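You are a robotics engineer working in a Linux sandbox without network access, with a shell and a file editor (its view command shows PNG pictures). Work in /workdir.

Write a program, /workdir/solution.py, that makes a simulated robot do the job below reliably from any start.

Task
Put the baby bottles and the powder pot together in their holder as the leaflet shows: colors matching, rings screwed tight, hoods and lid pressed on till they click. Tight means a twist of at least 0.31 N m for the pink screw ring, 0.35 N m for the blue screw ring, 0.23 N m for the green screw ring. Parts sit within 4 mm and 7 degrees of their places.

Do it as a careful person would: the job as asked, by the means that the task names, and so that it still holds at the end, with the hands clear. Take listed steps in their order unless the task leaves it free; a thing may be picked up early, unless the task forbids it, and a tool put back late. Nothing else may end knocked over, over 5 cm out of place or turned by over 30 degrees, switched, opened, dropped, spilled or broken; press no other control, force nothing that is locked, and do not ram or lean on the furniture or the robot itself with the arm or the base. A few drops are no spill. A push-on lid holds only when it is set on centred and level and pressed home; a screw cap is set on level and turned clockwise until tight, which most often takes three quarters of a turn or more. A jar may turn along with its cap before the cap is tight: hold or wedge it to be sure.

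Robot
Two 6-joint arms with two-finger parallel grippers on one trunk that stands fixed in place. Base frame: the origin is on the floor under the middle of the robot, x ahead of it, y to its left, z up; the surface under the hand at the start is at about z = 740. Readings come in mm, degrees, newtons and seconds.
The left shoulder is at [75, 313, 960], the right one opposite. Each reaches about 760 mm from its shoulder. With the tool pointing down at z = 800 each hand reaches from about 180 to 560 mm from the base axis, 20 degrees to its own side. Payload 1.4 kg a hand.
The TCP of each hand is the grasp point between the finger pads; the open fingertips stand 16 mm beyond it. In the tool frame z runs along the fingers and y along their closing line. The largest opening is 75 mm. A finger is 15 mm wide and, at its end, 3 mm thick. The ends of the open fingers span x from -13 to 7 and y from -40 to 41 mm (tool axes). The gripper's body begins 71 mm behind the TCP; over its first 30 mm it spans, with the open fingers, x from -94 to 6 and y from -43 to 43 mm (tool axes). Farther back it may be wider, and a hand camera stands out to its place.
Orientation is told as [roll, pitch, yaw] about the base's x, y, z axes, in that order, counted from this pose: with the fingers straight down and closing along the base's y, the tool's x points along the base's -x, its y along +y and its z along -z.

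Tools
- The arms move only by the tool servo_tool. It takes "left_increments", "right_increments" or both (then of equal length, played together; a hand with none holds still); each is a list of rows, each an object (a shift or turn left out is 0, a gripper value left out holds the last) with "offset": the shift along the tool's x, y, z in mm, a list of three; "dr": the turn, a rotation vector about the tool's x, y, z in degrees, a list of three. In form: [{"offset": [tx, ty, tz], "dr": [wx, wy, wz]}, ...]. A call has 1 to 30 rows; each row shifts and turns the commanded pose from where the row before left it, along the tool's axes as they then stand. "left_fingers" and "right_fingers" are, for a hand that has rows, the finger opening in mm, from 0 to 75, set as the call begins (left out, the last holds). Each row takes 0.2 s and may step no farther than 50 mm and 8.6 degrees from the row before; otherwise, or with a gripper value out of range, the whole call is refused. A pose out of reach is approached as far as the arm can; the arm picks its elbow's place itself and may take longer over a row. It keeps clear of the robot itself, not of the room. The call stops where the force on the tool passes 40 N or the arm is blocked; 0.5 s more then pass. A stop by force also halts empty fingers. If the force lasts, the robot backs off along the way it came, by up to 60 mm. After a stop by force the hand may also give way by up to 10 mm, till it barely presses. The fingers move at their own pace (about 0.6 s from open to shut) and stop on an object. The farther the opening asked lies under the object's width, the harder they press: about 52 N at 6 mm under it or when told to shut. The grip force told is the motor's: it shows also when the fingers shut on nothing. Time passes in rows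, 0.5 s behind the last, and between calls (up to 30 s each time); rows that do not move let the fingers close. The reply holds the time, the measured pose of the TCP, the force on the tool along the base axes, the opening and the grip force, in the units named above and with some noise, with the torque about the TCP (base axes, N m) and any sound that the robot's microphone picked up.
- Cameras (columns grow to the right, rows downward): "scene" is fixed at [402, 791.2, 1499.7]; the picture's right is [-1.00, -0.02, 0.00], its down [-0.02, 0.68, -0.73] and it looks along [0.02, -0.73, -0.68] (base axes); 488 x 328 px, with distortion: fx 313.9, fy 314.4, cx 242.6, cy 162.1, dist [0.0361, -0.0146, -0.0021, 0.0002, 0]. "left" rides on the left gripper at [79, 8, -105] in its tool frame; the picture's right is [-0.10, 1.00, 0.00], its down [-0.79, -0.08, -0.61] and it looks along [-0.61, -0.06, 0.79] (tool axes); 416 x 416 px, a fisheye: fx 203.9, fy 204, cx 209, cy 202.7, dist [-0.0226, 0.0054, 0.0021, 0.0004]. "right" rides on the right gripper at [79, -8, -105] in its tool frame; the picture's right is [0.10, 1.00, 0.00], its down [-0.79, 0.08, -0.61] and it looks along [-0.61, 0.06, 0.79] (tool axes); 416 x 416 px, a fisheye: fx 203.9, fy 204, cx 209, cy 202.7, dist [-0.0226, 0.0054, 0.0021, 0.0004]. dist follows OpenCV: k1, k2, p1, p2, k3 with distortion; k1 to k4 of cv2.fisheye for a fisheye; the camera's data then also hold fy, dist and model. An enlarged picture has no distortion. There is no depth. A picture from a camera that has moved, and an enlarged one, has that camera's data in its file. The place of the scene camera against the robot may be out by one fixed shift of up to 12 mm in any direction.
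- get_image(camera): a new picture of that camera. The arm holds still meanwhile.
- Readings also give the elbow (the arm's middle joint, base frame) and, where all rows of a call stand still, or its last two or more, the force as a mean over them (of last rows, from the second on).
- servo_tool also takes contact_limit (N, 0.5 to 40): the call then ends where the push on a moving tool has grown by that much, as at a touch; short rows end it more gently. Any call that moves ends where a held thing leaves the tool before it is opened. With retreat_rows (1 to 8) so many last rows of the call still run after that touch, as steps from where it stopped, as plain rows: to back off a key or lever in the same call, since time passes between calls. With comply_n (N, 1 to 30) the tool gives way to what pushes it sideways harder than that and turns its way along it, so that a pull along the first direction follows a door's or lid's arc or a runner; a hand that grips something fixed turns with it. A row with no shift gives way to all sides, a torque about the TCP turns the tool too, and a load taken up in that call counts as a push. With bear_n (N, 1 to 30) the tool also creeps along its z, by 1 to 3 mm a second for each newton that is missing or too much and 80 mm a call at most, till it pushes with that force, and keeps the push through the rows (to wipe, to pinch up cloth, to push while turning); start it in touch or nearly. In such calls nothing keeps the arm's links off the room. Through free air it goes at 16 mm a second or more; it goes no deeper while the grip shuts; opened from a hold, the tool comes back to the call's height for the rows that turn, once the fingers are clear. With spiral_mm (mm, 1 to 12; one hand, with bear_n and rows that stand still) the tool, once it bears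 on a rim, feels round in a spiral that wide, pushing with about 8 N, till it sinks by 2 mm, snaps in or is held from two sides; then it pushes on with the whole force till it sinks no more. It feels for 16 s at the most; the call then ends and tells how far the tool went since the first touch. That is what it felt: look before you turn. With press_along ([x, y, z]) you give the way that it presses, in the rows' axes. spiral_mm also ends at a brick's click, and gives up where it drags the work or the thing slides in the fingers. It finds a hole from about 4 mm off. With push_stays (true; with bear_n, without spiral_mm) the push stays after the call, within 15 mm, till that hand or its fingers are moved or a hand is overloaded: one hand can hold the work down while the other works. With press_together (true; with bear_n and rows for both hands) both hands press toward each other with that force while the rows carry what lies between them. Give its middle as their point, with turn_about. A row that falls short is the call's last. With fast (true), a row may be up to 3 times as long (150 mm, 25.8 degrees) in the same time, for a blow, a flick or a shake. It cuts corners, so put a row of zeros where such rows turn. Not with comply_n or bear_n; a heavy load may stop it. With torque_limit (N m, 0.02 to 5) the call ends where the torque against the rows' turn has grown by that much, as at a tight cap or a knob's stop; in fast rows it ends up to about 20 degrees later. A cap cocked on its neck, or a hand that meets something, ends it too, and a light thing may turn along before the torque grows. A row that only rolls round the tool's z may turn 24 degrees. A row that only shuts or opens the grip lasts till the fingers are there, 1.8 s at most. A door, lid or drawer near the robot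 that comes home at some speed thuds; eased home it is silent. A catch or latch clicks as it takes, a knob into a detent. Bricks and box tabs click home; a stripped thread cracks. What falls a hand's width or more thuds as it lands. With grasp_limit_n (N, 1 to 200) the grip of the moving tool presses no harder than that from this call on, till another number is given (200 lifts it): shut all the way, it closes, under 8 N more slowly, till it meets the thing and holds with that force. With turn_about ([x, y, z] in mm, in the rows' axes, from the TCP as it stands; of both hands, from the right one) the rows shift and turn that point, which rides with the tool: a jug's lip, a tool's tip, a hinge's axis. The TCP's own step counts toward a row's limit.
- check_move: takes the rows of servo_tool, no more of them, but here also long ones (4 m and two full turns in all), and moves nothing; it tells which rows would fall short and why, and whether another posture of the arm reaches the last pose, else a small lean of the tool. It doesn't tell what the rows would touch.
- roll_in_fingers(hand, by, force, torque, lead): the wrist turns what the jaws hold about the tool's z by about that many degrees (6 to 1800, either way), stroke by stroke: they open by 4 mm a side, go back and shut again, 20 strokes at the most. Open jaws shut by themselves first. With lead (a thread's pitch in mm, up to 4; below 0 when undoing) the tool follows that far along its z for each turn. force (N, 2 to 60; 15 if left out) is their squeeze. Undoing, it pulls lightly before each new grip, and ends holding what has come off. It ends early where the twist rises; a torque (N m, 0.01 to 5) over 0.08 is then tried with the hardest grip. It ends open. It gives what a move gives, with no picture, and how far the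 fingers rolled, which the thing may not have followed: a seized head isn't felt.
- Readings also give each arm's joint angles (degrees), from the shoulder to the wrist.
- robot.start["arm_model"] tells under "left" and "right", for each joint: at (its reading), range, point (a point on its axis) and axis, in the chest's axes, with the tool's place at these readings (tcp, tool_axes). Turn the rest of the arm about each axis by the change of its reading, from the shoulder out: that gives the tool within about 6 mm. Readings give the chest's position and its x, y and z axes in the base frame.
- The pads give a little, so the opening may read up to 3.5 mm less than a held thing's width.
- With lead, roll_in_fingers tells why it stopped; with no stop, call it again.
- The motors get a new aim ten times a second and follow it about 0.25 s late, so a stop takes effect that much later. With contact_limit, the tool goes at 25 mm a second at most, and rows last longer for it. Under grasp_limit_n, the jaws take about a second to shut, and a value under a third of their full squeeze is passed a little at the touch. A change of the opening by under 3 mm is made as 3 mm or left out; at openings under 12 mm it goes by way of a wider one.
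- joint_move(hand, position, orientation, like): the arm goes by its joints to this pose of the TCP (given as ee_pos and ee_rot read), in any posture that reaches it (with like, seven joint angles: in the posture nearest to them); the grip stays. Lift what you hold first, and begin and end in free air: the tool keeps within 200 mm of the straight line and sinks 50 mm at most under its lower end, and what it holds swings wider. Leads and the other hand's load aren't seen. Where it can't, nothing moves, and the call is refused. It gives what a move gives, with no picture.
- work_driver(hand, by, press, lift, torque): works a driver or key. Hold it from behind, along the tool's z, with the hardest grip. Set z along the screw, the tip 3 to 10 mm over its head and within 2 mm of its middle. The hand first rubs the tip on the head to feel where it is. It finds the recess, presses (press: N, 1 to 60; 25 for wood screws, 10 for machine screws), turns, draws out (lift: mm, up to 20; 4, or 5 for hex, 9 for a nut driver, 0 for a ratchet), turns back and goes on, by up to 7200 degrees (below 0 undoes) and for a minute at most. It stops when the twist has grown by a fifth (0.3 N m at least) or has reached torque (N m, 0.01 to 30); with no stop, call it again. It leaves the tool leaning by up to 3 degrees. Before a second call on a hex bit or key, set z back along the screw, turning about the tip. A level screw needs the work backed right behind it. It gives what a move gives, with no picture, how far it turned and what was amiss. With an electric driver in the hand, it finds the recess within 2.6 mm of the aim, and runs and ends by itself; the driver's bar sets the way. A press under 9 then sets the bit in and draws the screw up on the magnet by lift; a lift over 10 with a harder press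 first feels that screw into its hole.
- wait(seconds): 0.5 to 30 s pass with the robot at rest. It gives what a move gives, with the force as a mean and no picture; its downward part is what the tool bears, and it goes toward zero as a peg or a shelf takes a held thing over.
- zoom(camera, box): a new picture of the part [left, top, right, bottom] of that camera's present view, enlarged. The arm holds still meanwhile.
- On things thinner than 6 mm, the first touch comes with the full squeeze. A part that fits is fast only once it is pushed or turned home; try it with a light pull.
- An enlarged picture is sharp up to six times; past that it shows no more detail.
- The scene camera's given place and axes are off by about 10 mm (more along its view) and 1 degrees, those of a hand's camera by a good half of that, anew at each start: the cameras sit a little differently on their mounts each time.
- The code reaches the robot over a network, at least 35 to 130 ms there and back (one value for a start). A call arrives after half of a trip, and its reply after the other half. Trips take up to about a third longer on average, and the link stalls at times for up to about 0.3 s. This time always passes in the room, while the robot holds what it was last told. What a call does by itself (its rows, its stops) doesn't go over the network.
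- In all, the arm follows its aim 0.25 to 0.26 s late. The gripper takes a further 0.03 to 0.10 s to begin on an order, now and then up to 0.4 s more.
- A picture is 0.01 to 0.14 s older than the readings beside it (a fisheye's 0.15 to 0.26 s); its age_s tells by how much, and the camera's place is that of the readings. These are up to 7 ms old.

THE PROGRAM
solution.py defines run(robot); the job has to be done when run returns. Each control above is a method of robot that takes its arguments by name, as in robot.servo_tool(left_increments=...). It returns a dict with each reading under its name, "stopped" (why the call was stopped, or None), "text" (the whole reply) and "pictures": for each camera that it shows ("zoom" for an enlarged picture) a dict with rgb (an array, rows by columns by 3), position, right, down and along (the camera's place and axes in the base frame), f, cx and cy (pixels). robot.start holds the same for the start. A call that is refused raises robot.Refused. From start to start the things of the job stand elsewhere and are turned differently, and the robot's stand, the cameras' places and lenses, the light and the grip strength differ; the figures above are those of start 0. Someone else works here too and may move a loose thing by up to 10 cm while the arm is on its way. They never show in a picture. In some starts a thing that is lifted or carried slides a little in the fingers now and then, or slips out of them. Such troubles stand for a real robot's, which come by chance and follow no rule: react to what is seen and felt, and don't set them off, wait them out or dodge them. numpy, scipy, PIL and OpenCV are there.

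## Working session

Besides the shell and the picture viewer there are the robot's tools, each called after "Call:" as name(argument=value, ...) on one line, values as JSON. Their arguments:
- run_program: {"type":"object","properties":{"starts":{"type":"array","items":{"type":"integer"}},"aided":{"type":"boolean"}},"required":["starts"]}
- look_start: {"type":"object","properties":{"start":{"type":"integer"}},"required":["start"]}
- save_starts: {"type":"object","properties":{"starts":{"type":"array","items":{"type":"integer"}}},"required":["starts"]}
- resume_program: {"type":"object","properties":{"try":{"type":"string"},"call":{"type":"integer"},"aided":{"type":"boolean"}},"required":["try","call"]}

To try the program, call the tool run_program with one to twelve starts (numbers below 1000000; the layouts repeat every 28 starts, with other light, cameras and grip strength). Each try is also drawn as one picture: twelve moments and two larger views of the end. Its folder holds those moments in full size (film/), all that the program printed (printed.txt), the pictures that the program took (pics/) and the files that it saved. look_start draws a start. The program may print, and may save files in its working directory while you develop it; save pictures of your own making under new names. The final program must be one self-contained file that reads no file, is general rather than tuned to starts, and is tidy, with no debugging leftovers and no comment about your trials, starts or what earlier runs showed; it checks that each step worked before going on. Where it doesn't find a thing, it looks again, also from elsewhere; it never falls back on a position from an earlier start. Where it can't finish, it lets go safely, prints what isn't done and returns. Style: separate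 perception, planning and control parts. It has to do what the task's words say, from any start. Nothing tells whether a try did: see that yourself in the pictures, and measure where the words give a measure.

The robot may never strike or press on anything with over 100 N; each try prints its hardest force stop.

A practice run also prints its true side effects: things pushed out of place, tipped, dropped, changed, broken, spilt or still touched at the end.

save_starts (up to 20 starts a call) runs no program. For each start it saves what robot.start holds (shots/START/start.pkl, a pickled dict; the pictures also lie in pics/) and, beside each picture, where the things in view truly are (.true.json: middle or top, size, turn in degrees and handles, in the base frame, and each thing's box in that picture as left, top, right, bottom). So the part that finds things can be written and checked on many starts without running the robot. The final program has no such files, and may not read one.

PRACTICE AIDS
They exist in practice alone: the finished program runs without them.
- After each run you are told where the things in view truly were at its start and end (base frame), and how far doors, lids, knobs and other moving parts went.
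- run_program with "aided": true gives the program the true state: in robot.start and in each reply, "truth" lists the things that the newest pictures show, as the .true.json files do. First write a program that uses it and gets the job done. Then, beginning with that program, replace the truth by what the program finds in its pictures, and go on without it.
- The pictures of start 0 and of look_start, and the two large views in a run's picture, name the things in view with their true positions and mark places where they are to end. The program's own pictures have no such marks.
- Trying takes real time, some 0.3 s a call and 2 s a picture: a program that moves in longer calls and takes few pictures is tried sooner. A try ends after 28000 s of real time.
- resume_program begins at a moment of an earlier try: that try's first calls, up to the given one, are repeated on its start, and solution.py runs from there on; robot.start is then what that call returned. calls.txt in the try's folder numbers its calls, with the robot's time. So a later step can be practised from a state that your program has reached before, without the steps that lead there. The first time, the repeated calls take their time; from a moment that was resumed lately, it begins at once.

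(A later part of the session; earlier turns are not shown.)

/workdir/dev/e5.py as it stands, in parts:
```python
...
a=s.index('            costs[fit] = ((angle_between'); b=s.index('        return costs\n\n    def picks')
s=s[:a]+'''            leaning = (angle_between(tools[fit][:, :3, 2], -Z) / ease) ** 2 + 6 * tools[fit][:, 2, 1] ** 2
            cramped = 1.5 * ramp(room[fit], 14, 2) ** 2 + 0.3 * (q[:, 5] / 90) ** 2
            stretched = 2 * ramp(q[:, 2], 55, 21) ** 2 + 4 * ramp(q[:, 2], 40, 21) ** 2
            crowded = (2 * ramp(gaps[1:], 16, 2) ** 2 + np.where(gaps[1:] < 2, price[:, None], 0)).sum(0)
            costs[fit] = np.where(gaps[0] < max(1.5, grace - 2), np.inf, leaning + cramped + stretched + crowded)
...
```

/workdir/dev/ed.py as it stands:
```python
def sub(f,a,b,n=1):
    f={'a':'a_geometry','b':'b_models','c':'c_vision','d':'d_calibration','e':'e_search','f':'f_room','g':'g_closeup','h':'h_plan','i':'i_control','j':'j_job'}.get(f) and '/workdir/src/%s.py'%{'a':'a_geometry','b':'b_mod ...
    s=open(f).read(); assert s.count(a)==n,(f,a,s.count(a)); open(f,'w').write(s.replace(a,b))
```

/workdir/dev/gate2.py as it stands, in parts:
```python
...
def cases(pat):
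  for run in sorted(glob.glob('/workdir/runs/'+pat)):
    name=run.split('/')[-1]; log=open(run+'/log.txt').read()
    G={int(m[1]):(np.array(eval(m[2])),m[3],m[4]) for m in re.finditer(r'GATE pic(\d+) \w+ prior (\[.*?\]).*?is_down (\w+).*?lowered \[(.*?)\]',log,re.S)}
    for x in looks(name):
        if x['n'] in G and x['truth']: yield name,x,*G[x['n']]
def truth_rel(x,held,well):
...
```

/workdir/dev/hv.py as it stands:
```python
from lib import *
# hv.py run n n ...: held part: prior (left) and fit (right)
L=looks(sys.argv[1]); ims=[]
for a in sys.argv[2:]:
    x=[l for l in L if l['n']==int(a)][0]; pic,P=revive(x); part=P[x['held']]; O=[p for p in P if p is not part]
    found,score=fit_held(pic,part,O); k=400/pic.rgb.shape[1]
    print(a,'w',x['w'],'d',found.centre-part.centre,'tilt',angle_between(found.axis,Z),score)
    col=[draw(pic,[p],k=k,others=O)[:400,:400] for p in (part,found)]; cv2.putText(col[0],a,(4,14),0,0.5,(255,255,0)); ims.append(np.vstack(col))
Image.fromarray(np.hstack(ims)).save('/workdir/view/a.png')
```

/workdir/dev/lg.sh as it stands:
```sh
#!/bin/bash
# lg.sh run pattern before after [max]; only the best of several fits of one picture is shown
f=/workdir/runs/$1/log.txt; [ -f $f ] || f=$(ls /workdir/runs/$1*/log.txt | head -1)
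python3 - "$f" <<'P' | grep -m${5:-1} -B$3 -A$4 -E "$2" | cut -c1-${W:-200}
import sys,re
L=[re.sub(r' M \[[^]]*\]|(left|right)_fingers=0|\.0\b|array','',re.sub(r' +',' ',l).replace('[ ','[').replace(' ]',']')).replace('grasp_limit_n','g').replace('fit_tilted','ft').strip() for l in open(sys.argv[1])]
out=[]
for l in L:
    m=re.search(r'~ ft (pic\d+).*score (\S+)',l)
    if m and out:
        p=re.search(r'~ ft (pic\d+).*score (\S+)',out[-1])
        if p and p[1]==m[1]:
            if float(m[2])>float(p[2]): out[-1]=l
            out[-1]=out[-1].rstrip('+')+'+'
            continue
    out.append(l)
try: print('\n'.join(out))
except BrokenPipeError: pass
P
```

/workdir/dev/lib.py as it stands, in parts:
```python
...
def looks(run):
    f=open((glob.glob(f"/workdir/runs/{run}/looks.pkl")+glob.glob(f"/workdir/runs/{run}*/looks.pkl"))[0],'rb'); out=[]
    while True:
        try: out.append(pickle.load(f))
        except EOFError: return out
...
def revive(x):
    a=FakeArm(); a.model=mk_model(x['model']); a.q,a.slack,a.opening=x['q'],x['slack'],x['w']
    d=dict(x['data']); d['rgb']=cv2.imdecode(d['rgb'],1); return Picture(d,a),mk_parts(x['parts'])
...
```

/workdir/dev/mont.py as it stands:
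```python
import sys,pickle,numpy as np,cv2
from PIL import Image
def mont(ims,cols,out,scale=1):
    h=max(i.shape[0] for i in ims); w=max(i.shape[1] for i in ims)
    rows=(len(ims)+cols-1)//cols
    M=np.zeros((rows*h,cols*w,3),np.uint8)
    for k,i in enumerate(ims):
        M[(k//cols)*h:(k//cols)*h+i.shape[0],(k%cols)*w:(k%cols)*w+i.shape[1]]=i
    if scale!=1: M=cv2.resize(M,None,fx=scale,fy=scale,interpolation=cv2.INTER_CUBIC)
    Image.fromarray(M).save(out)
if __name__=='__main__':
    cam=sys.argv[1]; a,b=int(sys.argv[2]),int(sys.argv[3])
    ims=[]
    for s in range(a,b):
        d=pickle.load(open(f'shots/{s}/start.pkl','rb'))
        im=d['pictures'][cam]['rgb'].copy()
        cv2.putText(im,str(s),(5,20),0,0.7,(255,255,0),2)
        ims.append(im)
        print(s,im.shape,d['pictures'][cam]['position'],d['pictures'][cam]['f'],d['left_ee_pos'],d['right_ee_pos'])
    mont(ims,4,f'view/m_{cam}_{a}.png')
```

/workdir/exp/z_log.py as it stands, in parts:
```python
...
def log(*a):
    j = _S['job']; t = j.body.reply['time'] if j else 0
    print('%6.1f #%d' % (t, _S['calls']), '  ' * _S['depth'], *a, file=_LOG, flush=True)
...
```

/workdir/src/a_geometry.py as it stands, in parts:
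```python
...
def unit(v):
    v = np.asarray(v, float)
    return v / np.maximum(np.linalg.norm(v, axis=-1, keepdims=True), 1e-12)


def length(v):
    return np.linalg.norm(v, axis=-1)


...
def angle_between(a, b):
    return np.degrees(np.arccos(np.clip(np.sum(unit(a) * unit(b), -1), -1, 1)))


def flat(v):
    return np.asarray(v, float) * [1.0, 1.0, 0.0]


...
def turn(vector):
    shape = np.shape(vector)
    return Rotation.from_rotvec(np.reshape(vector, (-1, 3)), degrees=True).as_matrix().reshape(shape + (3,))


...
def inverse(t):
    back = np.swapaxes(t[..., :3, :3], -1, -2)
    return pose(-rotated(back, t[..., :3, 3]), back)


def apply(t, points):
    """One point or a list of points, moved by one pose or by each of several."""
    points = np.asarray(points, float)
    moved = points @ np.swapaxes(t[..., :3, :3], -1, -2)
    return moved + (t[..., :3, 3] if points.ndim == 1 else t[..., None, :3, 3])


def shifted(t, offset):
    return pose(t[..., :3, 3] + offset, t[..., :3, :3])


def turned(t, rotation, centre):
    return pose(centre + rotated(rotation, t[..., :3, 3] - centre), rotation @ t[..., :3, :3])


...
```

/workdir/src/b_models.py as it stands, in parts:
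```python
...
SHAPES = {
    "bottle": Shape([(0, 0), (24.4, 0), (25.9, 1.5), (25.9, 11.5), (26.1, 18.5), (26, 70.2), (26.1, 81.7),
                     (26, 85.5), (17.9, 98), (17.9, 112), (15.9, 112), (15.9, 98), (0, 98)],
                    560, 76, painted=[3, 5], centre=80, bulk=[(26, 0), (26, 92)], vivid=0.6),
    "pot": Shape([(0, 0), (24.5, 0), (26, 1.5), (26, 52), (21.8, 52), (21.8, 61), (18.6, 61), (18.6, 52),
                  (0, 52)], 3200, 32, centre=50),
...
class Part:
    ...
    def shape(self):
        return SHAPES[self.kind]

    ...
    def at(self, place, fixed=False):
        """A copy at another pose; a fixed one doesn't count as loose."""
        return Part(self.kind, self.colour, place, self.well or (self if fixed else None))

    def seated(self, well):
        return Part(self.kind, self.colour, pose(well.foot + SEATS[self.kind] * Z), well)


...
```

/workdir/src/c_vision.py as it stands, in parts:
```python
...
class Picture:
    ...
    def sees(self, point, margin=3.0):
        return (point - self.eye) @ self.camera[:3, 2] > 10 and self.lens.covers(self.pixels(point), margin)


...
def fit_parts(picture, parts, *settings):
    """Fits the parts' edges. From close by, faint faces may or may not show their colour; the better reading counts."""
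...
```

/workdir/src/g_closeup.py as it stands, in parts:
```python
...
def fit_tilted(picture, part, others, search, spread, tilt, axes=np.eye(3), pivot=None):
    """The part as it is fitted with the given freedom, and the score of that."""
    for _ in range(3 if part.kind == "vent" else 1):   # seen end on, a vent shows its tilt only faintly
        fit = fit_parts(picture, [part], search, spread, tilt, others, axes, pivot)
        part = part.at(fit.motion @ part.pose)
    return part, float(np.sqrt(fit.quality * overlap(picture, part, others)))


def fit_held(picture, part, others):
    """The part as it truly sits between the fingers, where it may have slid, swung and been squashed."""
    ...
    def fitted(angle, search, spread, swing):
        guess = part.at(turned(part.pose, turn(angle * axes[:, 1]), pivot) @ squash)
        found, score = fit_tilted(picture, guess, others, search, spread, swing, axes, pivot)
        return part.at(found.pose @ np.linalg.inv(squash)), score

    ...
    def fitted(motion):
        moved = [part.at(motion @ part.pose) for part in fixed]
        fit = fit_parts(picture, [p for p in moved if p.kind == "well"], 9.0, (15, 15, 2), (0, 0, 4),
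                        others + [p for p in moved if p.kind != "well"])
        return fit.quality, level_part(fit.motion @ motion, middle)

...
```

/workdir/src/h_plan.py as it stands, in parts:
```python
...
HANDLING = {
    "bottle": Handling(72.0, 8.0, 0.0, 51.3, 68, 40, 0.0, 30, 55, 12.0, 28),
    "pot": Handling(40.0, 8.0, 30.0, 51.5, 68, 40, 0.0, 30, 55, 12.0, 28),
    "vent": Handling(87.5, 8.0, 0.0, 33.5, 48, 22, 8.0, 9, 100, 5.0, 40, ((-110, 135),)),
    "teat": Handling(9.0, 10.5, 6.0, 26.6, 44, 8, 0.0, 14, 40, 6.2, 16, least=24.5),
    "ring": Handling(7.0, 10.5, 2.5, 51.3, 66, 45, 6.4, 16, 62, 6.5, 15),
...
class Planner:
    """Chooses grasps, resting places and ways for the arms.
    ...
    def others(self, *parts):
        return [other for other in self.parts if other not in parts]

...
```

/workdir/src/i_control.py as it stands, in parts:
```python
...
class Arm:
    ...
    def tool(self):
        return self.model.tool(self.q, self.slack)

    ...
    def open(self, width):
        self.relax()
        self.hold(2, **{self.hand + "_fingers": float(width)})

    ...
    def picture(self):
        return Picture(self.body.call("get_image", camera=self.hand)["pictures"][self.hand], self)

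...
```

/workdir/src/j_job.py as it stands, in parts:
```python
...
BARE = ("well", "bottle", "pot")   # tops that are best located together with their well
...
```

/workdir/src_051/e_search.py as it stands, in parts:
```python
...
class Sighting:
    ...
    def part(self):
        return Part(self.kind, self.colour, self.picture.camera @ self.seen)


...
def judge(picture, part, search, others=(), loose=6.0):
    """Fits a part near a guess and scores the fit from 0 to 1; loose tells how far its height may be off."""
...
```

```bash
cd /workdir/dev; cat > dc.py <<'E'
import sys,re,glob,numpy as np
R=[]
for pat in sys.argv[1:]:
  for run in sorted(glob.glob(f'/workdir/runs/{pat}')):
    try: L=open(run+'/log.txt').read().split('\n')
    except Exception: continue
    c=[]
    for l in L:
        m=re.search(r'centre \[(.*)\] -> \[(.*)\] (\d+)',l)
        if m: c.append((np.array(m[1].split(),float),np.array(m[2].split(),float),int(m[3]))); continue
        m=re.search(r'DESC \[(.*?)\] q3 (\d+).*calls (\d+)',l)
        if m: R.append((int(m[2]),c,np.array(m[1].split(),float),int(m[3])))
        c=[]
for lo,hi in ((0,30),(30,38),(38,46),(46,60),(60,80),(80,140)):
    r=[x for x in R if lo<=x[0]<hi]; f=[x[1][0] for x in r if x[1]]; u=[a for a in f if a[2]]
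    n=np.linalg.norm
    print(lo,hi,'n',len(r),'first miss %.1f'%np.mean([n(a[0][:2]) for a in f] or [0]),'used',len(u),'h %.1f->%.1f z %.1f->%.1f'%tuple(np.mean([[n(a[0][:2]),n(a[1][:2]),abs(a[0][2]),abs(a[1][2])] for a in u] or [[0]*4],0)),'calls %.1f'%np.mean([x[3] for x in r] or [0]),'end',[round(float(n(x[2])),0) for x in r if n(x[2])>3.5])
E
python3 dc.py '05[2-5]*'; cd ..; W=165 dev/lg.sh 054_start39 'MISHAP the left arm' 0 22 1 2>/dev/null | grep -v "~ review"
```

```text
0 30 n 0 first miss 0.0 used 0 h 0.0->0.0 z 0.0->0.0 calls 0.0 end []
30 38 n 5 first miss 1.8 used 2 h 3.5->4.4 z 1.0->2.8 calls 5.6 end [11.0]
38 46 n 12 first miss 2.2 used 8 h 2.6->2.3 z 1.1->2.7 calls 5.4 end [7.0]
46 60 n 34 first miss 1.9 used 22 h 2.3->1.1 z 1.5->1.8 calls 3.6 end []
60 80 n 27 first miss 1.7 used 11 h 2.5->0.9 z 1.0->0.8 calls 2.7 end []
80 140 n 51 first miss 1.5 used 17 h 2.2->1.0 z 0.9->0.9 calls 2.4 end []
180.7 #104 MISHAP the left arm was stopped
180.7 #104 let_go
180.7 #104 put_away L
186.6 #108 . push l 5 T[637.4 90.4 767.9] yaw 0 lean 39 F [-2.2, -0.2, 8.6] w 63.5
188.4 #109 . push l 0 T[637. 90.3 766.8] yaw 0 lean 39 F [-2.9, 1.5, 1.8] w 63.5
192.7 #112 === step, cpu 105
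192.7 #112 look_round
237.5 #145 take R Carry(right green well@[642.2 10.4 768.]/0 lean 48 -> rest [388. 40. 768.] lean 48 cost 7.4)
256.6 #149 ~ fit_parts pic58 ['well'] Fit q0.75 s1.00 d[0.2 -0.9 -0.4]
256.6 #149 ~ judge pic58 Sight 0.85 green well@[639.6 9.1 767.6]/0 d[0.2 -0.9 -0.4] [bottle holder [640, 48, 757] yaw -91 tilt 0 z[740, 774]]
271.1 #151 centre [-1.1 0.9 -1.4] -> [-1.1 0.9 -1.4] 0
271.1 #151 DESC [1.1 -0.9 1.4] q3 49 droop [0. 0.4 -0.7 0.1 0.2 -0.] calls 2 grace 0
273 #152 . r 6 g=59  T[635.1 9.4 770.4] yaw -1 lean 48 F [-1.72, -1.36, 1.35] w 63.5
274.6 #153 take -> True
274.6 #153 relay R green well@[388. 40. 768.]/0
283.7 #158 . push r 5 T[382.1 42.8 772.6] yaw 0 lean 47 F [-0.5, -0.4, 1.5] w 63.5
285.5 #159 . push r 0 T[382.5 41.7 772.8] yaw 0 lean 47 F [0.4, 0.1, -2.5] w 63.5
288.2 #161 === step, cpu 127
288.2 #161 take L Carry(left cream pot@[731.3 115.5 790.]/0 lean 58 -> rest [476. 160. 790.] lean 58 cost 4.5)
306 #167 ~ judge pic61 Sight 0.64 cream pot@[731.2 114.2 790.3]/0 d[-0.1 -1.3 0.3] [milk powder pot [731, 114, 770] yaw -175 tilt 0 z[740, 801]]
```

```bash
cd /workdir/dev; cat slips.py; python3 slips.py '04*' '05*' | cut -c1-200; sed -n 1,94p ../src/e_search.py
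```

```text
import sys,re,glob,pickle,numpy as np
for pat in sys.argv[1:]:
  for run in sorted(glob.glob(f'/workdir/runs/{pat}')):
    try: L=open(run+'/log.txt').read().split('\n')
    except Exception: continue
    ev=[]; takes=0; n=0; seen=set()
    for i,l in enumerate(L):
        m=re.search(r'take [LR] Carry\(\w+ (\w+ \w+)@\[(.*?)\]',l)
        if m: name=m[1]; at=m[2]; t0=None
        if 'take -> True' in l: takes+=1; t0=float(l.split()[0])
        m=re.search(r'pic(\d+)',l)
        if m: n=int(m[1])
        if 'MISHAP it slipped' in l and l.split()[1] not in seen: seen.add(l.split()[1]); ev.append((name,at,n,t0 and round(float(l.split()[0])-t0)))
    if not ev: print(run[14:],takes,'-'); continue
    f=open(run+'/looks.pkl','rb'); T=[]
    while True:
        try: l=pickle.load(f); T.append((l['n'],l['truth']))
        except Exception: break
    for name,at,n,dt in ev:
        c,k=name.split(); k={'feeder':'bottle'}.get(k,k); got={}
        for m,t in T:
            if n+1<m<n+24:
                for x in t or []:
                    if k in x['name'] and (c in x['name'] or k in('vent','teat','pot','lid')) and (k!='bottle' or 'baby' in x['name']): got[tuple(np.round(np.array(x['centre'])/15))]=(list(map(int,x['centre'])),x['tilt'])
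        print(run[14:],takes,name,'from',at,'after',dt,'s ->',list(got.values()))
040_start20 4 -
041_start20 4 -
042_start20 4 -
043_start1 20 -
043_start3 19 -
043_start4 18 -
043_start5 9 -
044_start1 14 -
044_start2 15 -
044_start20 12 -
044_start4 13 -
045_start1 12 -
045_start2 22 -
045_start20 24 -
045_start4 30 pink feeder from 494.4 -50.2 856.3 after None s -> [([463, -79, 812], 31), ([481, -9, 867], 30)]
046_start20 5 -
046_start4 5 -
047_start4 5 -
048_start20 5 -
048_start4 5 -
049_start1 26 -
049_start11 20 -
049_start12 25 -
049_start20 19 -
049_start3 24 -
049_start4 21 -
049_start5 9 -
049_start7 106 blue bottle from 451.7 357.5 820.  after None s -> [([440, 361, 796], 0), ([488, 379, 843], 0)]
049_start7 106 green bottle from 656.3 268.9 820.  after 6 s -> [([570, 204, 796], 0), ([749, -88, 860], 0)]
049_start7 106 pink bottle from 452.9 423.8 820.  after 7 s -> [([539, 367, 766], 90)]
050_start1 2 -
050_start4 2 -
051_start1 0 -
051_start4 0 -
052_start20 22 -
052_start3 27 cream pot from 553.2 177.1 790.  after None s -> [([559, 179, 771], 0), ([252, -158, 826], 0)]
052_start4 23 -
054_start33 25 green bottle from 422.5  10.6 820.  after 6 s -> [([480, -42, 766], 90), ([480, -27, 766], 90)]
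054_start33 25 amber teat from  388.3 -319.3  748.  after None s -> [([479, -347, 758], 0), ([465, -479, 758], 0), ([386, -323, 758], 0), ([363, 4, 930], 1)]
054_start35 31 -
054_start39 25 -
054_start40 23 blue bottle from 364.6 466.9 820.  after None s -> [([351, 464, 796], 0), ([382, 25, 868], 1)]
055_start39 4 -
055_start40 5 -


# =============================================================================
# Perception: finding the parts
# =============================================================================

# The ways in which a part rests: the tilt of its axis and the height of its origin over the table.
USUAL_RESTS = {"well": [(0, PLATE)], "vent": [(81, 3.3), (0, 10)]}
FALLEN_RESTS = {"bottle": [(90, 25.8)], "pot": [(90, 26)], "hood": [(90, 26), (180, 45)], "teat": [(110, 16.4)],
                "ring": [(90, 26), (180, 21.5)], "lid": [(180, 12)], "feeder": [(90, 26)]}


@dataclass
class Sighting:
    """A part as one picture shows it, in the camera's frame."""
    picture: Picture
    kind: str
    colour: str
    seen: np.ndarray
    score: float

    @property
    def part(self):
        return Part(self.kind, self.colour, self.picture.camera @ self.seen)


def resting_pose(spot, azimuth, tilt, height):
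    return pose(flat(spot) + (TABLE + height) * Z, about(2, azimuth) @ about(1, tilt))


def patches(picture, part, view, thorough):
    """For each patch of the part's colour: its middle, or pixels all over it where it is larger than the part."""
    mask = ((picture.paint(part) > 0.5) & view).astype(np.uint8)
    _, labels, stats, middles = cv2.connectedComponentsWithStats(mask)
    for label in np.flatnonzero(stats[1:, cv2.CC_STAT_AREA] >= 12) + 1:
        pixel = picture.pixel_size(picture.on_level(middles[label], TABLE + 30))
        size = stats[label, cv2.CC_STAT_AREA] * pixel ** 2 / part.shape.patch
        seeds = middles[label][None][:int(0.2 < size < 2.6)]
        if size > 1.5 and thorough:
            step = int(12 / pixel) + 1
            seeds = np.vstack([seeds, step * np.argwhere(labels[::step, ::step] == label)[:, ::-1]])
        spots = picture.on_level(seeds, TABLE + 30)
        yield seeds[(spots[:, 0] > 100) & (spots[:, 0] < 900) & (np.abs(spots[:, 1]) < 950)]


def guesses(picture, part, pixel, tilt, height):
    """The ways in which the part may rest at a tilt so that its colour shows at the pixel."""
    lying = 0 < tilt < 180
    for azimuth in range(0, 360, 15) if lying else [0]:
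        rest = resting_pose(np.zeros(3), azimuth, tilt, height)
        mark = apply(rest, part.shape.mark)
        spot = picture.on_level(pixel, mark[2])
        bulge = 0.75 * part.shape.radius * (part.kind == "bottle" and not lying)
        yield part.at(shifted(rest, spot - mark + bulge * unit(flat(spot - picture.eye))))


def judge(picture, part, search, others=(), loose=6.0):
    """Fits a part near a guess and scores the fit from 0 to 1; loose tells how far its height may be off."""
    tilt = (3, 3, 10) if abs(part.axis[2]) < 0.9 else 0
    fit = fit_parts(picture, [part], search, (30, 30, loose), tilt, others)
    found = part.at(fit.motion @ part.pose)
    score = np.sqrt(fit.quality * overlap(picture, found, others)) * ramp(fit.share, 0.3, 0.7)
    return Sighting(picture, part.kind, part.colour, inverse(picture.camera) @ found.pose, float(score))


def detect(picture, wanted, known=(), thorough=False, fallen=False):
    """All that looks like one of the wanted (kind, colour) pairs and is none of the known parts."""
    found, view = [], picture.open_view(known)
    for kind, colour in sorted(set(wanted)):
        part = Part(kind, colour, pose())
        rests = USUAL_RESTS.get(kind, [(0, 0)]) + fallen * FALLEN_RESTS.get(kind, [])
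        for seeds, rest in itertools.product(patches(picture, part, view, thorough), rests):
            if 0 < rest[0] < 180 and len(seeds) > 8:
                seeds = seeds[::len(seeds) // 8]
            rough = [(overlap(picture, guess), guess) for seed in seeds for guess in guesses(picture, part, seed, *rest)]
            rough.sort(key=lambda item: -item[0])
            found += [judge(picture, guess, 14.0, known) for score, guess in rough[:1 + 3 * thorough] if score > 0.12]
    return [sighting for sighting in found if sighting.score > 0.3]


def calibrate(pictures, tracks):
    """Adjusts the arm models so that all sightings of each part agree, and tells where the parts' centres lie."""
    models = list(dict.fromkeys(picture.model for picture in pictures))
    sightings = [sighting for track in tracks for sighting in track]
    owner = np.repeat(np.arange(len(tracks)), [len(track) for track in tracks])
    hands = np.array([s.picture.model.hand for s in sightings])
    q, slack = (np.array([getattr(s.picture, key) for s in sightings]) for key in ("q", "slack"))
    seen = np.array([apply(s.seen, SHAPES[s.kind].centre) for s in sightings])
    distance = length(seen)[:, None]
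    doubt = np.array([[2.0 if s.kind in ("teat", "vent", "well") else 1.0] for s in sightings])
    spots = np.array([np.median([s.part.centre for s in track], 0) for track in tracks])
    kinds = [track[0].kind for track in tracks]
    levels = np.array([TABLE + SHAPES[kind].centre[2] + PLATE * (kind == "well") for kind in kinds])
    loose = np.array([100.0 if kind == "vent" else 0.5 for kind in kinds])
```

```bash
cd /workdir/dev; cat > gate3.py <<'E'
from gate2 import *
for pat in sys.argv[1:]:
  tot=0
  for name,x,seat,down,low in cases(pat):
    pic,P=revive(x); held=P[x['held']]; pl=Planner({},None,P); tot+=1
    well=min(pl.wells,key=lambda w:length(flat(w.foot-seat))); stack=[p for p in pl.stack(well) if p is not held]
    off=seat-held.seated(well).foot-HANDLING[held.kind].early*Z
    stack=stack if stack[-1].kind in BARE else stack[1:]
    shown=[p.at(shifted(p.pose,off)) for p in stack]; others=pl.others(*stack,held)
    tr=truth_rel(x,held,well)
    f,score=fit_held(pic,held,others+shown)
    if score>0.5: held=f
    m=apply(held.pose,SHAPES['bottle'].middle if held.kind=='feeder' else held.shape.middle)
    want=None if tr is None else flat(m-tr[0]-(well.foot+off))
    a=fit_parts(pic,shown,6.0,(4,4,2.0),0.0,others+[held]); sa=apply(a.motion,seat)-seat
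    if a.quality>0.45 and length(flat(sa))<7 and abs(sa[2])<5 and (want is None or length(flat(sa)-want)<4.5): continue
    b=fit_parts(pic,shown,18.0,(12,12,2.0),0.0,others+[held]); sb=apply(b.motion,seat)-seat
    print(name[4:],x['n'],held.kind,'s%.2f'%score,'want',None if want is None else want[:2].round(),'narrow q%.2f'%a.quality,sa.round(),'wide q%.2f sh%.2f'%(b.quality,b.share),sb.round(),down[0],flush=True)
  print(pat,tot)
E
(OMP_NUM_THREADS=1 python3 gate3.py '054*' > o1.txt & OMP_NUM_THREADS=1 python3 gate3.py '052*' '049_start12' '049_start11' > o2.txt; wait); cat o1.txt o2.txt
```

```text
start33 226 lid s0.98 want [-0.  0.] narrow q0.37 [ 0.  1. -2.] wide q0.38 sh0.62 [ 0.  1. -2.] T
start35 107 vent s0.68 want [ 0. -1.] narrow q0.33 [-1. -2. -4.] wide q0.36 sh0.13 [ 0. -2. -4.] T
start35 130 vent s0.83 want [0. 2.] narrow q0.81 [ 1. -0.  5.] wide q0.61 sh0.30 [ 1.  1. -4.] T
start39 109 vent s0.67 want [-1.  1.] narrow q1.00 [-0.  0. -6.] wide q1.00 sh0.20 [-0.  0. -6.] T
start39 128 vent s0.72 want [-0. -1.] narrow q0.38 [ 1. -0. -2.] wide q0.38 sh0.21 [ 1. -0. -2.] T
start40 92 vent s0.66 want [ 6. -1.] narrow q0.72 [-2. -2.  3.] wide q0.70 sh0.68 [-2. -2.  3.] T
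start40 125 teat s0.59 want [19. -4.] narrow q0.05 [ 0. -0.  0.] wide q0.80 sh0.57 [13. -7. -3.] F
start40 130 teat s0.59 want [10. -4.] narrow q0.87 [ 8. -4. -2.] wide q0.87 sh0.54 [ 8. -4. -2.] F
start40 217 lid s0.98 want [1. 1.] narrow q0.38 [ 2.  1. -4.] wide q0.38 sh0.65 [ 2.  1. -4.] T
054* 82
start20 77 vent s0.63 want [-0. -1.] narrow q0.40 [ 1. -0. -6.] wide q0.40 sh0.16 [ 1. -1. -5.] T
start3 92 vent s0.68 want [4. 3.] narrow q0.72 [ 1. -1.  2.] wide q0.71 sh0.68 [ 1. -1.  2.] T
start3 100 vent s0.60 want [-1.  1.] narrow q0.05 [-0.  2.  2.] wide q0.05 sh0.25 [-0.  2.  2.] T
052* 71
049_start12 0
049_start11 0
```

```bash
cd /workdir/dev; cat > hf.py <<'E'
from lib import *
for run in sys.argv[2:]:
  for r in sorted(glob.glob('/workdir/runs/'+run)):
    s=''
    for x in looks(r.split('/')[-1]):
        if x['held'] is None or not x['truth'] or 'fisheye' in str(x['data'].get('model')) or x['parts'][x['held']][0]!=sys.argv[1]: continue
        pic,P=revive(x); h=P[x['held']]
        if not pic.sees(h.centre,20): continue
        t=min([t for t in x['truth'] if h.kind in t['name']] or [None],key=lambda t:0 if t is None else length(np.array(t['centre'])-h.centre))
        if t is None or length(np.array(t['centre'])-h.centre)>40: continue
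        f,sc=fit_held(pic,h,[p for p in P if p is not h])
        s+=' %d:%.2f/t%d,%d/z%d'%(x['n'],sc,round(angle_between(f.axis,Z)),t['tilt'],round(apply(f.pose,f.shape.middle)[2]-t['centre'][2]))
    print(r[14:],s,flush=True)
E
(OMP_NUM_THREADS=1 python3 hf.py teat '054*3?' > o1.txt & OMP_NUM_THREADS=1 python3 hf.py teat '054*40' '055*' > o2.txt; wait); cat o1.txt o2.txt
```

```text
054_start33  138:0.85/t1,1/z-1 140:0.84/t0,1/z0 141:0.81/t1,2/z-1 143:0.84/t1,1/z-1 145:0.83/t1,1/z-1 146:0.85/t1,1/z1 151:0.85/t1,1/z1 153:0.86/t0,0/z0 154:0.83/t1,1/z1 159:0.72/t1,0/z0 161:0.76/t0,1/z0 162:0.67/t2,1/z-1
054_start35  47:0.60/t8,1/z-11 136:0.76/t0,1/z1 138:0.81/t0,1/z0 139:0.76/t0,1/z1 144:0.71/t1,0/z0 146:0.77/t0,0/z1 147:0.76/t1,1/z1 152:0.73/t2,0/z1 154:0.76/t1,2/z1 155:0.73/t2,2/z1
054_start39  134:0.75/t1,0/z3 136:0.74/t1,1/z3 137:0.68/t1,1/z3 139:0.73/t1,2/z4 141:0.75/t0,0/z5 142:0.72/t0,0/z6 147:0.74/t0,0/z0 149:0.80/t0,0/z0 150:0.69/t1,0/z-1 155:0.70/t1,1/z1 157:0.65/t1,1/z2 158:0.64/t1,1/z1 160:0.61/t1,0/z1 162:0.64/t0,0/z2 163:0.64/t0,1/z1 165:0.64/t0,0/z1 167:0.65/t0,0/z2 168:0.64/t5,9/z-2
054_start40  123:0.54/t2,1/z2 125:0.59/t5,11/z-12 126:0.60/t10,11/z-1 128:0.59/t1,1/z0 130:0.59/t1,1/z-3 131:0.55/t4,4/z-3 133:0.68/t2,17/z-11 135:0.68/t3,18/z-9 136:0.61/t9,18/z-7 161:0.78/t1,0/z-3 163:0.81/t1,1/z-2 164:0.71/t5,1/z-5 169:0.76/t1,1/z-2 171:0.66/t1,1/z-2 172:0.68/t3,1/z-5
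055_start39  24:0.78/t1,0/z0 25:0.70/t3,0/z-2 28:0.81/t2,0/z0 29:0.81/t2,0/z-1 34:0.81/t1,0/z1 35:0.81/t2,0/z-1 38:0.80/t2,0/z-1 39:0.77/t3,0/z-3
055_start40  24:0.71/t2,1/z-1 25:0.71/t2,1/z-2 28:0.74/t1,0/z-2 29:0.73/t3,0/z-4 32:0.72/t2,0/z-4 33:0.75/t5,0/z-6 36:0.72/t1,0/z-3 37:0.69/t1,0/z-2 40:0.74/t1,0/z-2 41:0.75/t2,1/z-3
```

```bash
cd /workdir/dev; cat > b44.py <<'E'
from lib import *
for run in sys.argv[1:]:
  for x in looks(run):
    if x['n']<22 or not x['truth'] or 'fisheye' in str(x['data'].get('model')): continue
    pic,P=revive(x); at=apply(pic.tool,10*Z)
    t=min([t for t in x['truth'] if 'teat' in t['name']],key=lambda t:length(np.array(t['centre'])-at))
    if x['held'] is None:
        h=min([p for p in P if p.kind=='teat'],key=lambda p:length(p.centre-at)); s=judge(pic,h,12.0,[p for p in P if p is not h],2.0).part
        bias=apply(s.pose,s.shape.middle)-t['centre']; print('\nbias',bias.round(1),end=' ')
    else: print('| w',x['w'],'foot in tool',(apply(inverse(pic.tool),np.array(t['centre'])+bias)+18*Z).round(1),'tilt',t['tilt'],end=' ')
E
OMP_NUM_THREADS=1 python3 b44.py 055_start39 055_start40
```

```text
bias [0.7 1.7 1.1] | w 25.9 foot in tool [-0.8 -1.3 19.9] tilt 0 | w 25.9 foot in tool [-1.  -0.1 19.3] tilt 0 
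bias [-0.5  1.9  1.1] | w 24.1 foot in tool [-0.7  1.  22.2] tilt 0 | w 24.1 foot in tool [-0.2  0.9 21.2] tilt 0 
bias [-0.2  1.2  1.4] 
bias [0.4 1.1 2.3] | w 23.4 foot in tool [-0.6  0.2 19.7] tilt 0 | w 23.4 foot in tool [-0.5 -0.4 18.6] tilt 0 
bias [-0.3  2.   1.2] | w 24.3 foot in tool [ 0.7  0.4 21.5] tilt 0 | w 24.3 foot in tool [-0.9  0.5 20.4] tilt 0 
bias [7.3 9.4 1.4] | w 25.2 foot in tool [-2.7 -0.1 17.9] tilt 1 | w 25.2 foot in tool [-2.9  0.7 18. ] tilt 1 
bias [8.9 8.9 3.5] | w 24.3 foot in tool [-0.1 -1.3 20.6] tilt 0 | w 24.3 foot in tool [-0.2  0.  20.9] tilt 0 
bias [ 7.2 10.6  1. ] | w 24.3 foot in tool [ 3.2  1.8 19.6] tilt 0 | w 24.3 foot in tool [ 3.1  2.2 19.8] tilt 0 
bias [9.2 8.2 0.5] | w 23.4 foot in tool [-0.9  0.9 17.9] tilt 0 | w 23.4 foot in tool [-0.8  1.4 18.5] tilt 0 
bias [10.6  7.5 -0.1] | w 24.3 foot in tool [-1.3 -0.  18.7] tilt 0 | w 24.3 foot in tool [-1.3  1.9 18.3] tilt 1 
```

```bash
cd /workdir/dev; OMP_NUM_THREADS=1 python3 hv.py 055_start40 24 28 32
```

```text
24 w 25.2 d [ 1.4   0.88 -2.24] tilt 2.048583012205482 0.7125498796979723
28 w 24.3 d [ 0.9   0.49 -5.23] tilt 1.4819136077015513 0.7382928066728397
32 w 24.3 d [ 2.28  1.56 -4.85] tilt 1.7014627586905022 0.7168764075397347
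```

View /workdir/view/a.png

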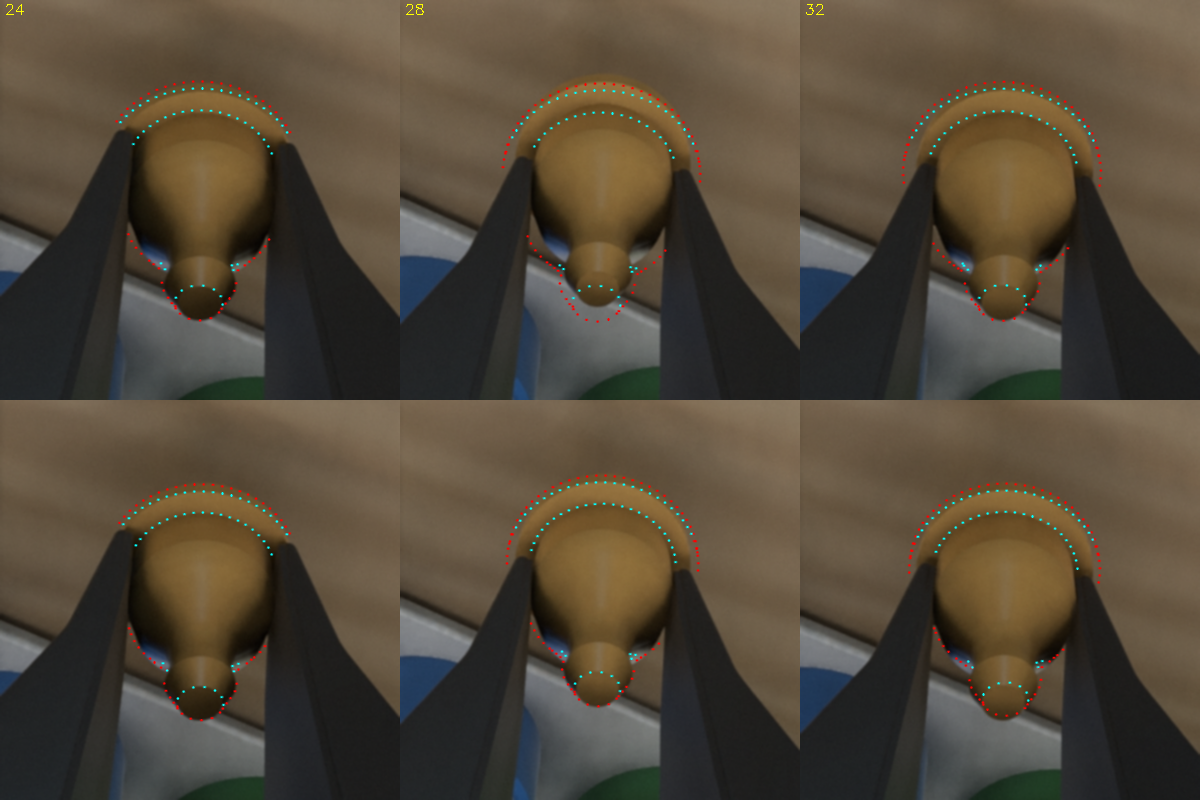

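```bash
cd /workdir/dev; cat > e60.py <<'E'
from ed import sub
sub('g','''    def fitted(angle, search, spread, swing):
        guess = part.at(turned(part.pose, turn(angle * axes[:, 1]), pivot) @ squash)
        found, score = fit_tilted(picture, guess, others, search, spread, swing, axes, pivot)
        return part.at(found.pose @ np.linalg.inv(squash)), score

    vent = part.kind == "vent"
    best = fitted(0, 6.0, (3, 1, 2), 12.0 if vent else (0.7, 3, 0.7))
''','''    def fitted(angle, search, spread, swing):
        guess = part.at(turned(part.pose, turn(angle * axes[:, 1]), pivot) @ squash)
        found, score = fit_tilted(picture, guess, others, search, spread, swing, axes, pivot)
        place = found.pose @ np.linalg.inv(squash)
        if teat:   # it is too small for its size in the picture to tell its distance
            sight = unit(found.centre - picture.eye)
            weights = axes @ (sight @ axes / [1.0, 1.0, 5.0])
            place = shifted(place, (guess.centre - found.centre) @ weights / (sight @ weights) * sight)
        return part.at(place), score

    vent, teat = part.kind == "vent", part.kind == "teat"
    best = fitted(0, 6.0, (3, 1, 2), 12.0 if vent else (0.7, 0.7 if teat else 3, 0.7))
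''')
E
PYTHONPATH=. python3 e60.py
cat > hf2.py <<'E'
from lib import *
# sequential fits from the taken pose
for run in sys.argv[2:]:
  for r in sorted(glob.glob('/workdir/runs/'+run)):
    s=''; inside=None
    for x in looks(r.split('/')[-1]):
        if x['held'] is None: inside=None; continue
        if x['parts'][x['held']][0]!=sys.argv[1]: continue
        pic,P=revive(x); h=P[x['held']]
        if inside is None: inside=inverse(pic.tool)@h.pose; s+='\n  %s'%inside[:3,3].round(1)
        if not x['truth'] or pic.lens.fisheye: continue
        h.pose=pic.tool@inside
        if not pic.sees(h.centre,20): continue
        t=min([t for t in x['truth'] if h.kind in t['name']] or [None],key=lambda t:0 if t is None else length(np.array(t['centre'])-h.centre))
        if t is None or length(np.array(t['centre'])-h.centre)>40: continue
        f,sc=fit_held(pic,h,[p for p in P if p is not h])
        if sc>0.5: inside=inverse(pic.tool)@f.pose
        s+=' %d:%.2f/t%d,%d/e%d(%.1f,%.1f)'%(x['n'],sc,round(angle_between(f.axis,Z)),t['tilt'],round(apply(f.pose,f.shape.middle)[2]-t['centre'][2]),inside[0,3],inside[2,3])
    print(r[14:],s,flush=True)
E
(OMP_NUM_THREADS=1 python3 hf2.py teat '054*39' '054*35' > o1.txt & OMP_NUM_THREADS=1 python3 hf2.py teat '054*40' '055*' > o2.txt; wait); cat o1.txt o2.txt
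```

```text
054_start39 
  [-6.5 -0.1 22. ] 134:0.72/t1,0/e2(-6.5,21.4) 136:0.74/t1,1/e2(-6.4,21.8) 137:0.72/t1,1/e2(-6.5,21.6) 139:0.72/t1,2/e2(-6.6,21.3) 141:0.76/t0,0/e2(-6.5,21.7) 142:0.73/t0,0/e1(-6.3,22.1)
  [ 5.7  0.4 22.8] 147:0.74/t0,0/e2(5.0,20.7) 149:0.83/t0,0/e2(5.1,21.1) 150:0.72/t0,0/e1(5.0,20.5)
  [-0.3 -0.1 20.9] 155:0.70/t0,1/e1(-0.4,20.8) 157:0.65/t1,1/e2(-0.4,20.7) 158:0.64/t1,1/e1(-0.5,20.3) 160:0.62/t1,0/e1(-0.5,20.4) 162:0.64/t0,0/e2(-0.5,20.4) 163:0.64/t0,1/e2(-0.5,20.3) 165:0.64/t0,0/e1(-0.6,20.3) 167:0.65/t0,0/e2(-0.6,20.2) 168:0.63/t2,9/e-3(0.4,23.6)
054_start35 
  [ 0.9  0.1 18.7] 47:0.75/t1,1/e1(0.9,18.8)
  [ 2.5  0.3 21.2] 136:0.76/t0,1/e2(2.2,20.2) 138:0.81/t0,1/e1(2.2,20.3) 139:0.77/t0,1/e1(2.1,20.1)
  [ 3.2 -0.  20.6] 144:0.69/t1,0/e2(2.8,19.1) 146:0.77/t0,0/e2(2.8,19.4) 147:0.76/t1,1/e1(2.7,19.3)
  [ 6.5 -0.3 22.5] 152:0.73/t0,0/e1(6.5,22.4) 154:0.76/t2,2/e1(6.5,22.6) 155:0.73/t2,2/e1(6.4,22.0)
054_start40 
  [ 2.7 -0.1 21.3] 123:0.54/t1,1/e2(2.6,21.2) 125:0.59/t11,11/e-1(2.4,20.6) 126:0.59/t11,11/e-1(2.4,20.5) 128:0.59/t1,1/e1(2.4,20.4) 130:0.62/t0,1/e-2(2.5,20.5) 131:0.56/t2,4/e-2(2.9,21.9) 133:0.60/t15,17/e-3(2.6,21.6) 135:0.63/t16,18/e-1(2.5,21.5) 136:0.58/t16,18/e-1(2.5,21.5)
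  [ 1.4  0.2 21.7] 161:0.79/t1,0/e-2(1.2,20.7) 163:0.82/t0,1/e-1(1.3,20.9) 164:0.75/t1,1/e-1(1.0,20.2)
  [ 0.5 -0.4 19.7] 169:0.75/t1,1/e-1(0.6,20.0) 171:0.68/t0,1/e-1(0.7,20.1) 172:0.68/t2,1/e-1(0.6,20.2)
055_start39 
  [-0.8 -0.  18.5] 24:0.80/t1,0/e2(-0.6,18.8) 25:0.80/t1,0/e2(-0.6,18.8)
  [ 1.6 -0.1 21.6] 28:0.82/t1,0/e4(1.1,19.7) 29:0.82/t1,0/e3(1.1,19.7)
  [-0.1 -0.  18.6] 34:0.82/t0,0/e2(0.3,19.6) 35:0.82/t1,0/e1(0.3,19.7)
  [ 1.2 -0.2 21. ] 38:0.81/t1,0/e3(1.0,20.0) 39:0.83/t1,0/e2(1.0,20.0)
055_start40 
  [-2.8 -0.1 18.6] 24:0.72/t2,1/e1(-2.8,18.4) 25:0.71/t2,1/e1(-2.7,18.4)
  [ 0.6  0.3 20.7] 28:0.74/t1,0/e1(1.5,23.1) 29:0.78/t1,0/e1(1.5,23.2)
  [ 2.8 -0.2 20.1] 32:0.74/t0,0/e0(2.9,20.4) 33:0.78/t2,0/e1(3.0,20.2)
  [-0.4  0.  19. ] 36:0.72/t1,0/e1(-0.9,17.0) 37:0.70/t1,0/e2(-0.9,17.0)
  [-1.5 -0.1 19.4] 40:0.74/t1,0/e0(-1.7,18.7) 41:0.75/t1,1/e-1(-1.6,18.7)
```

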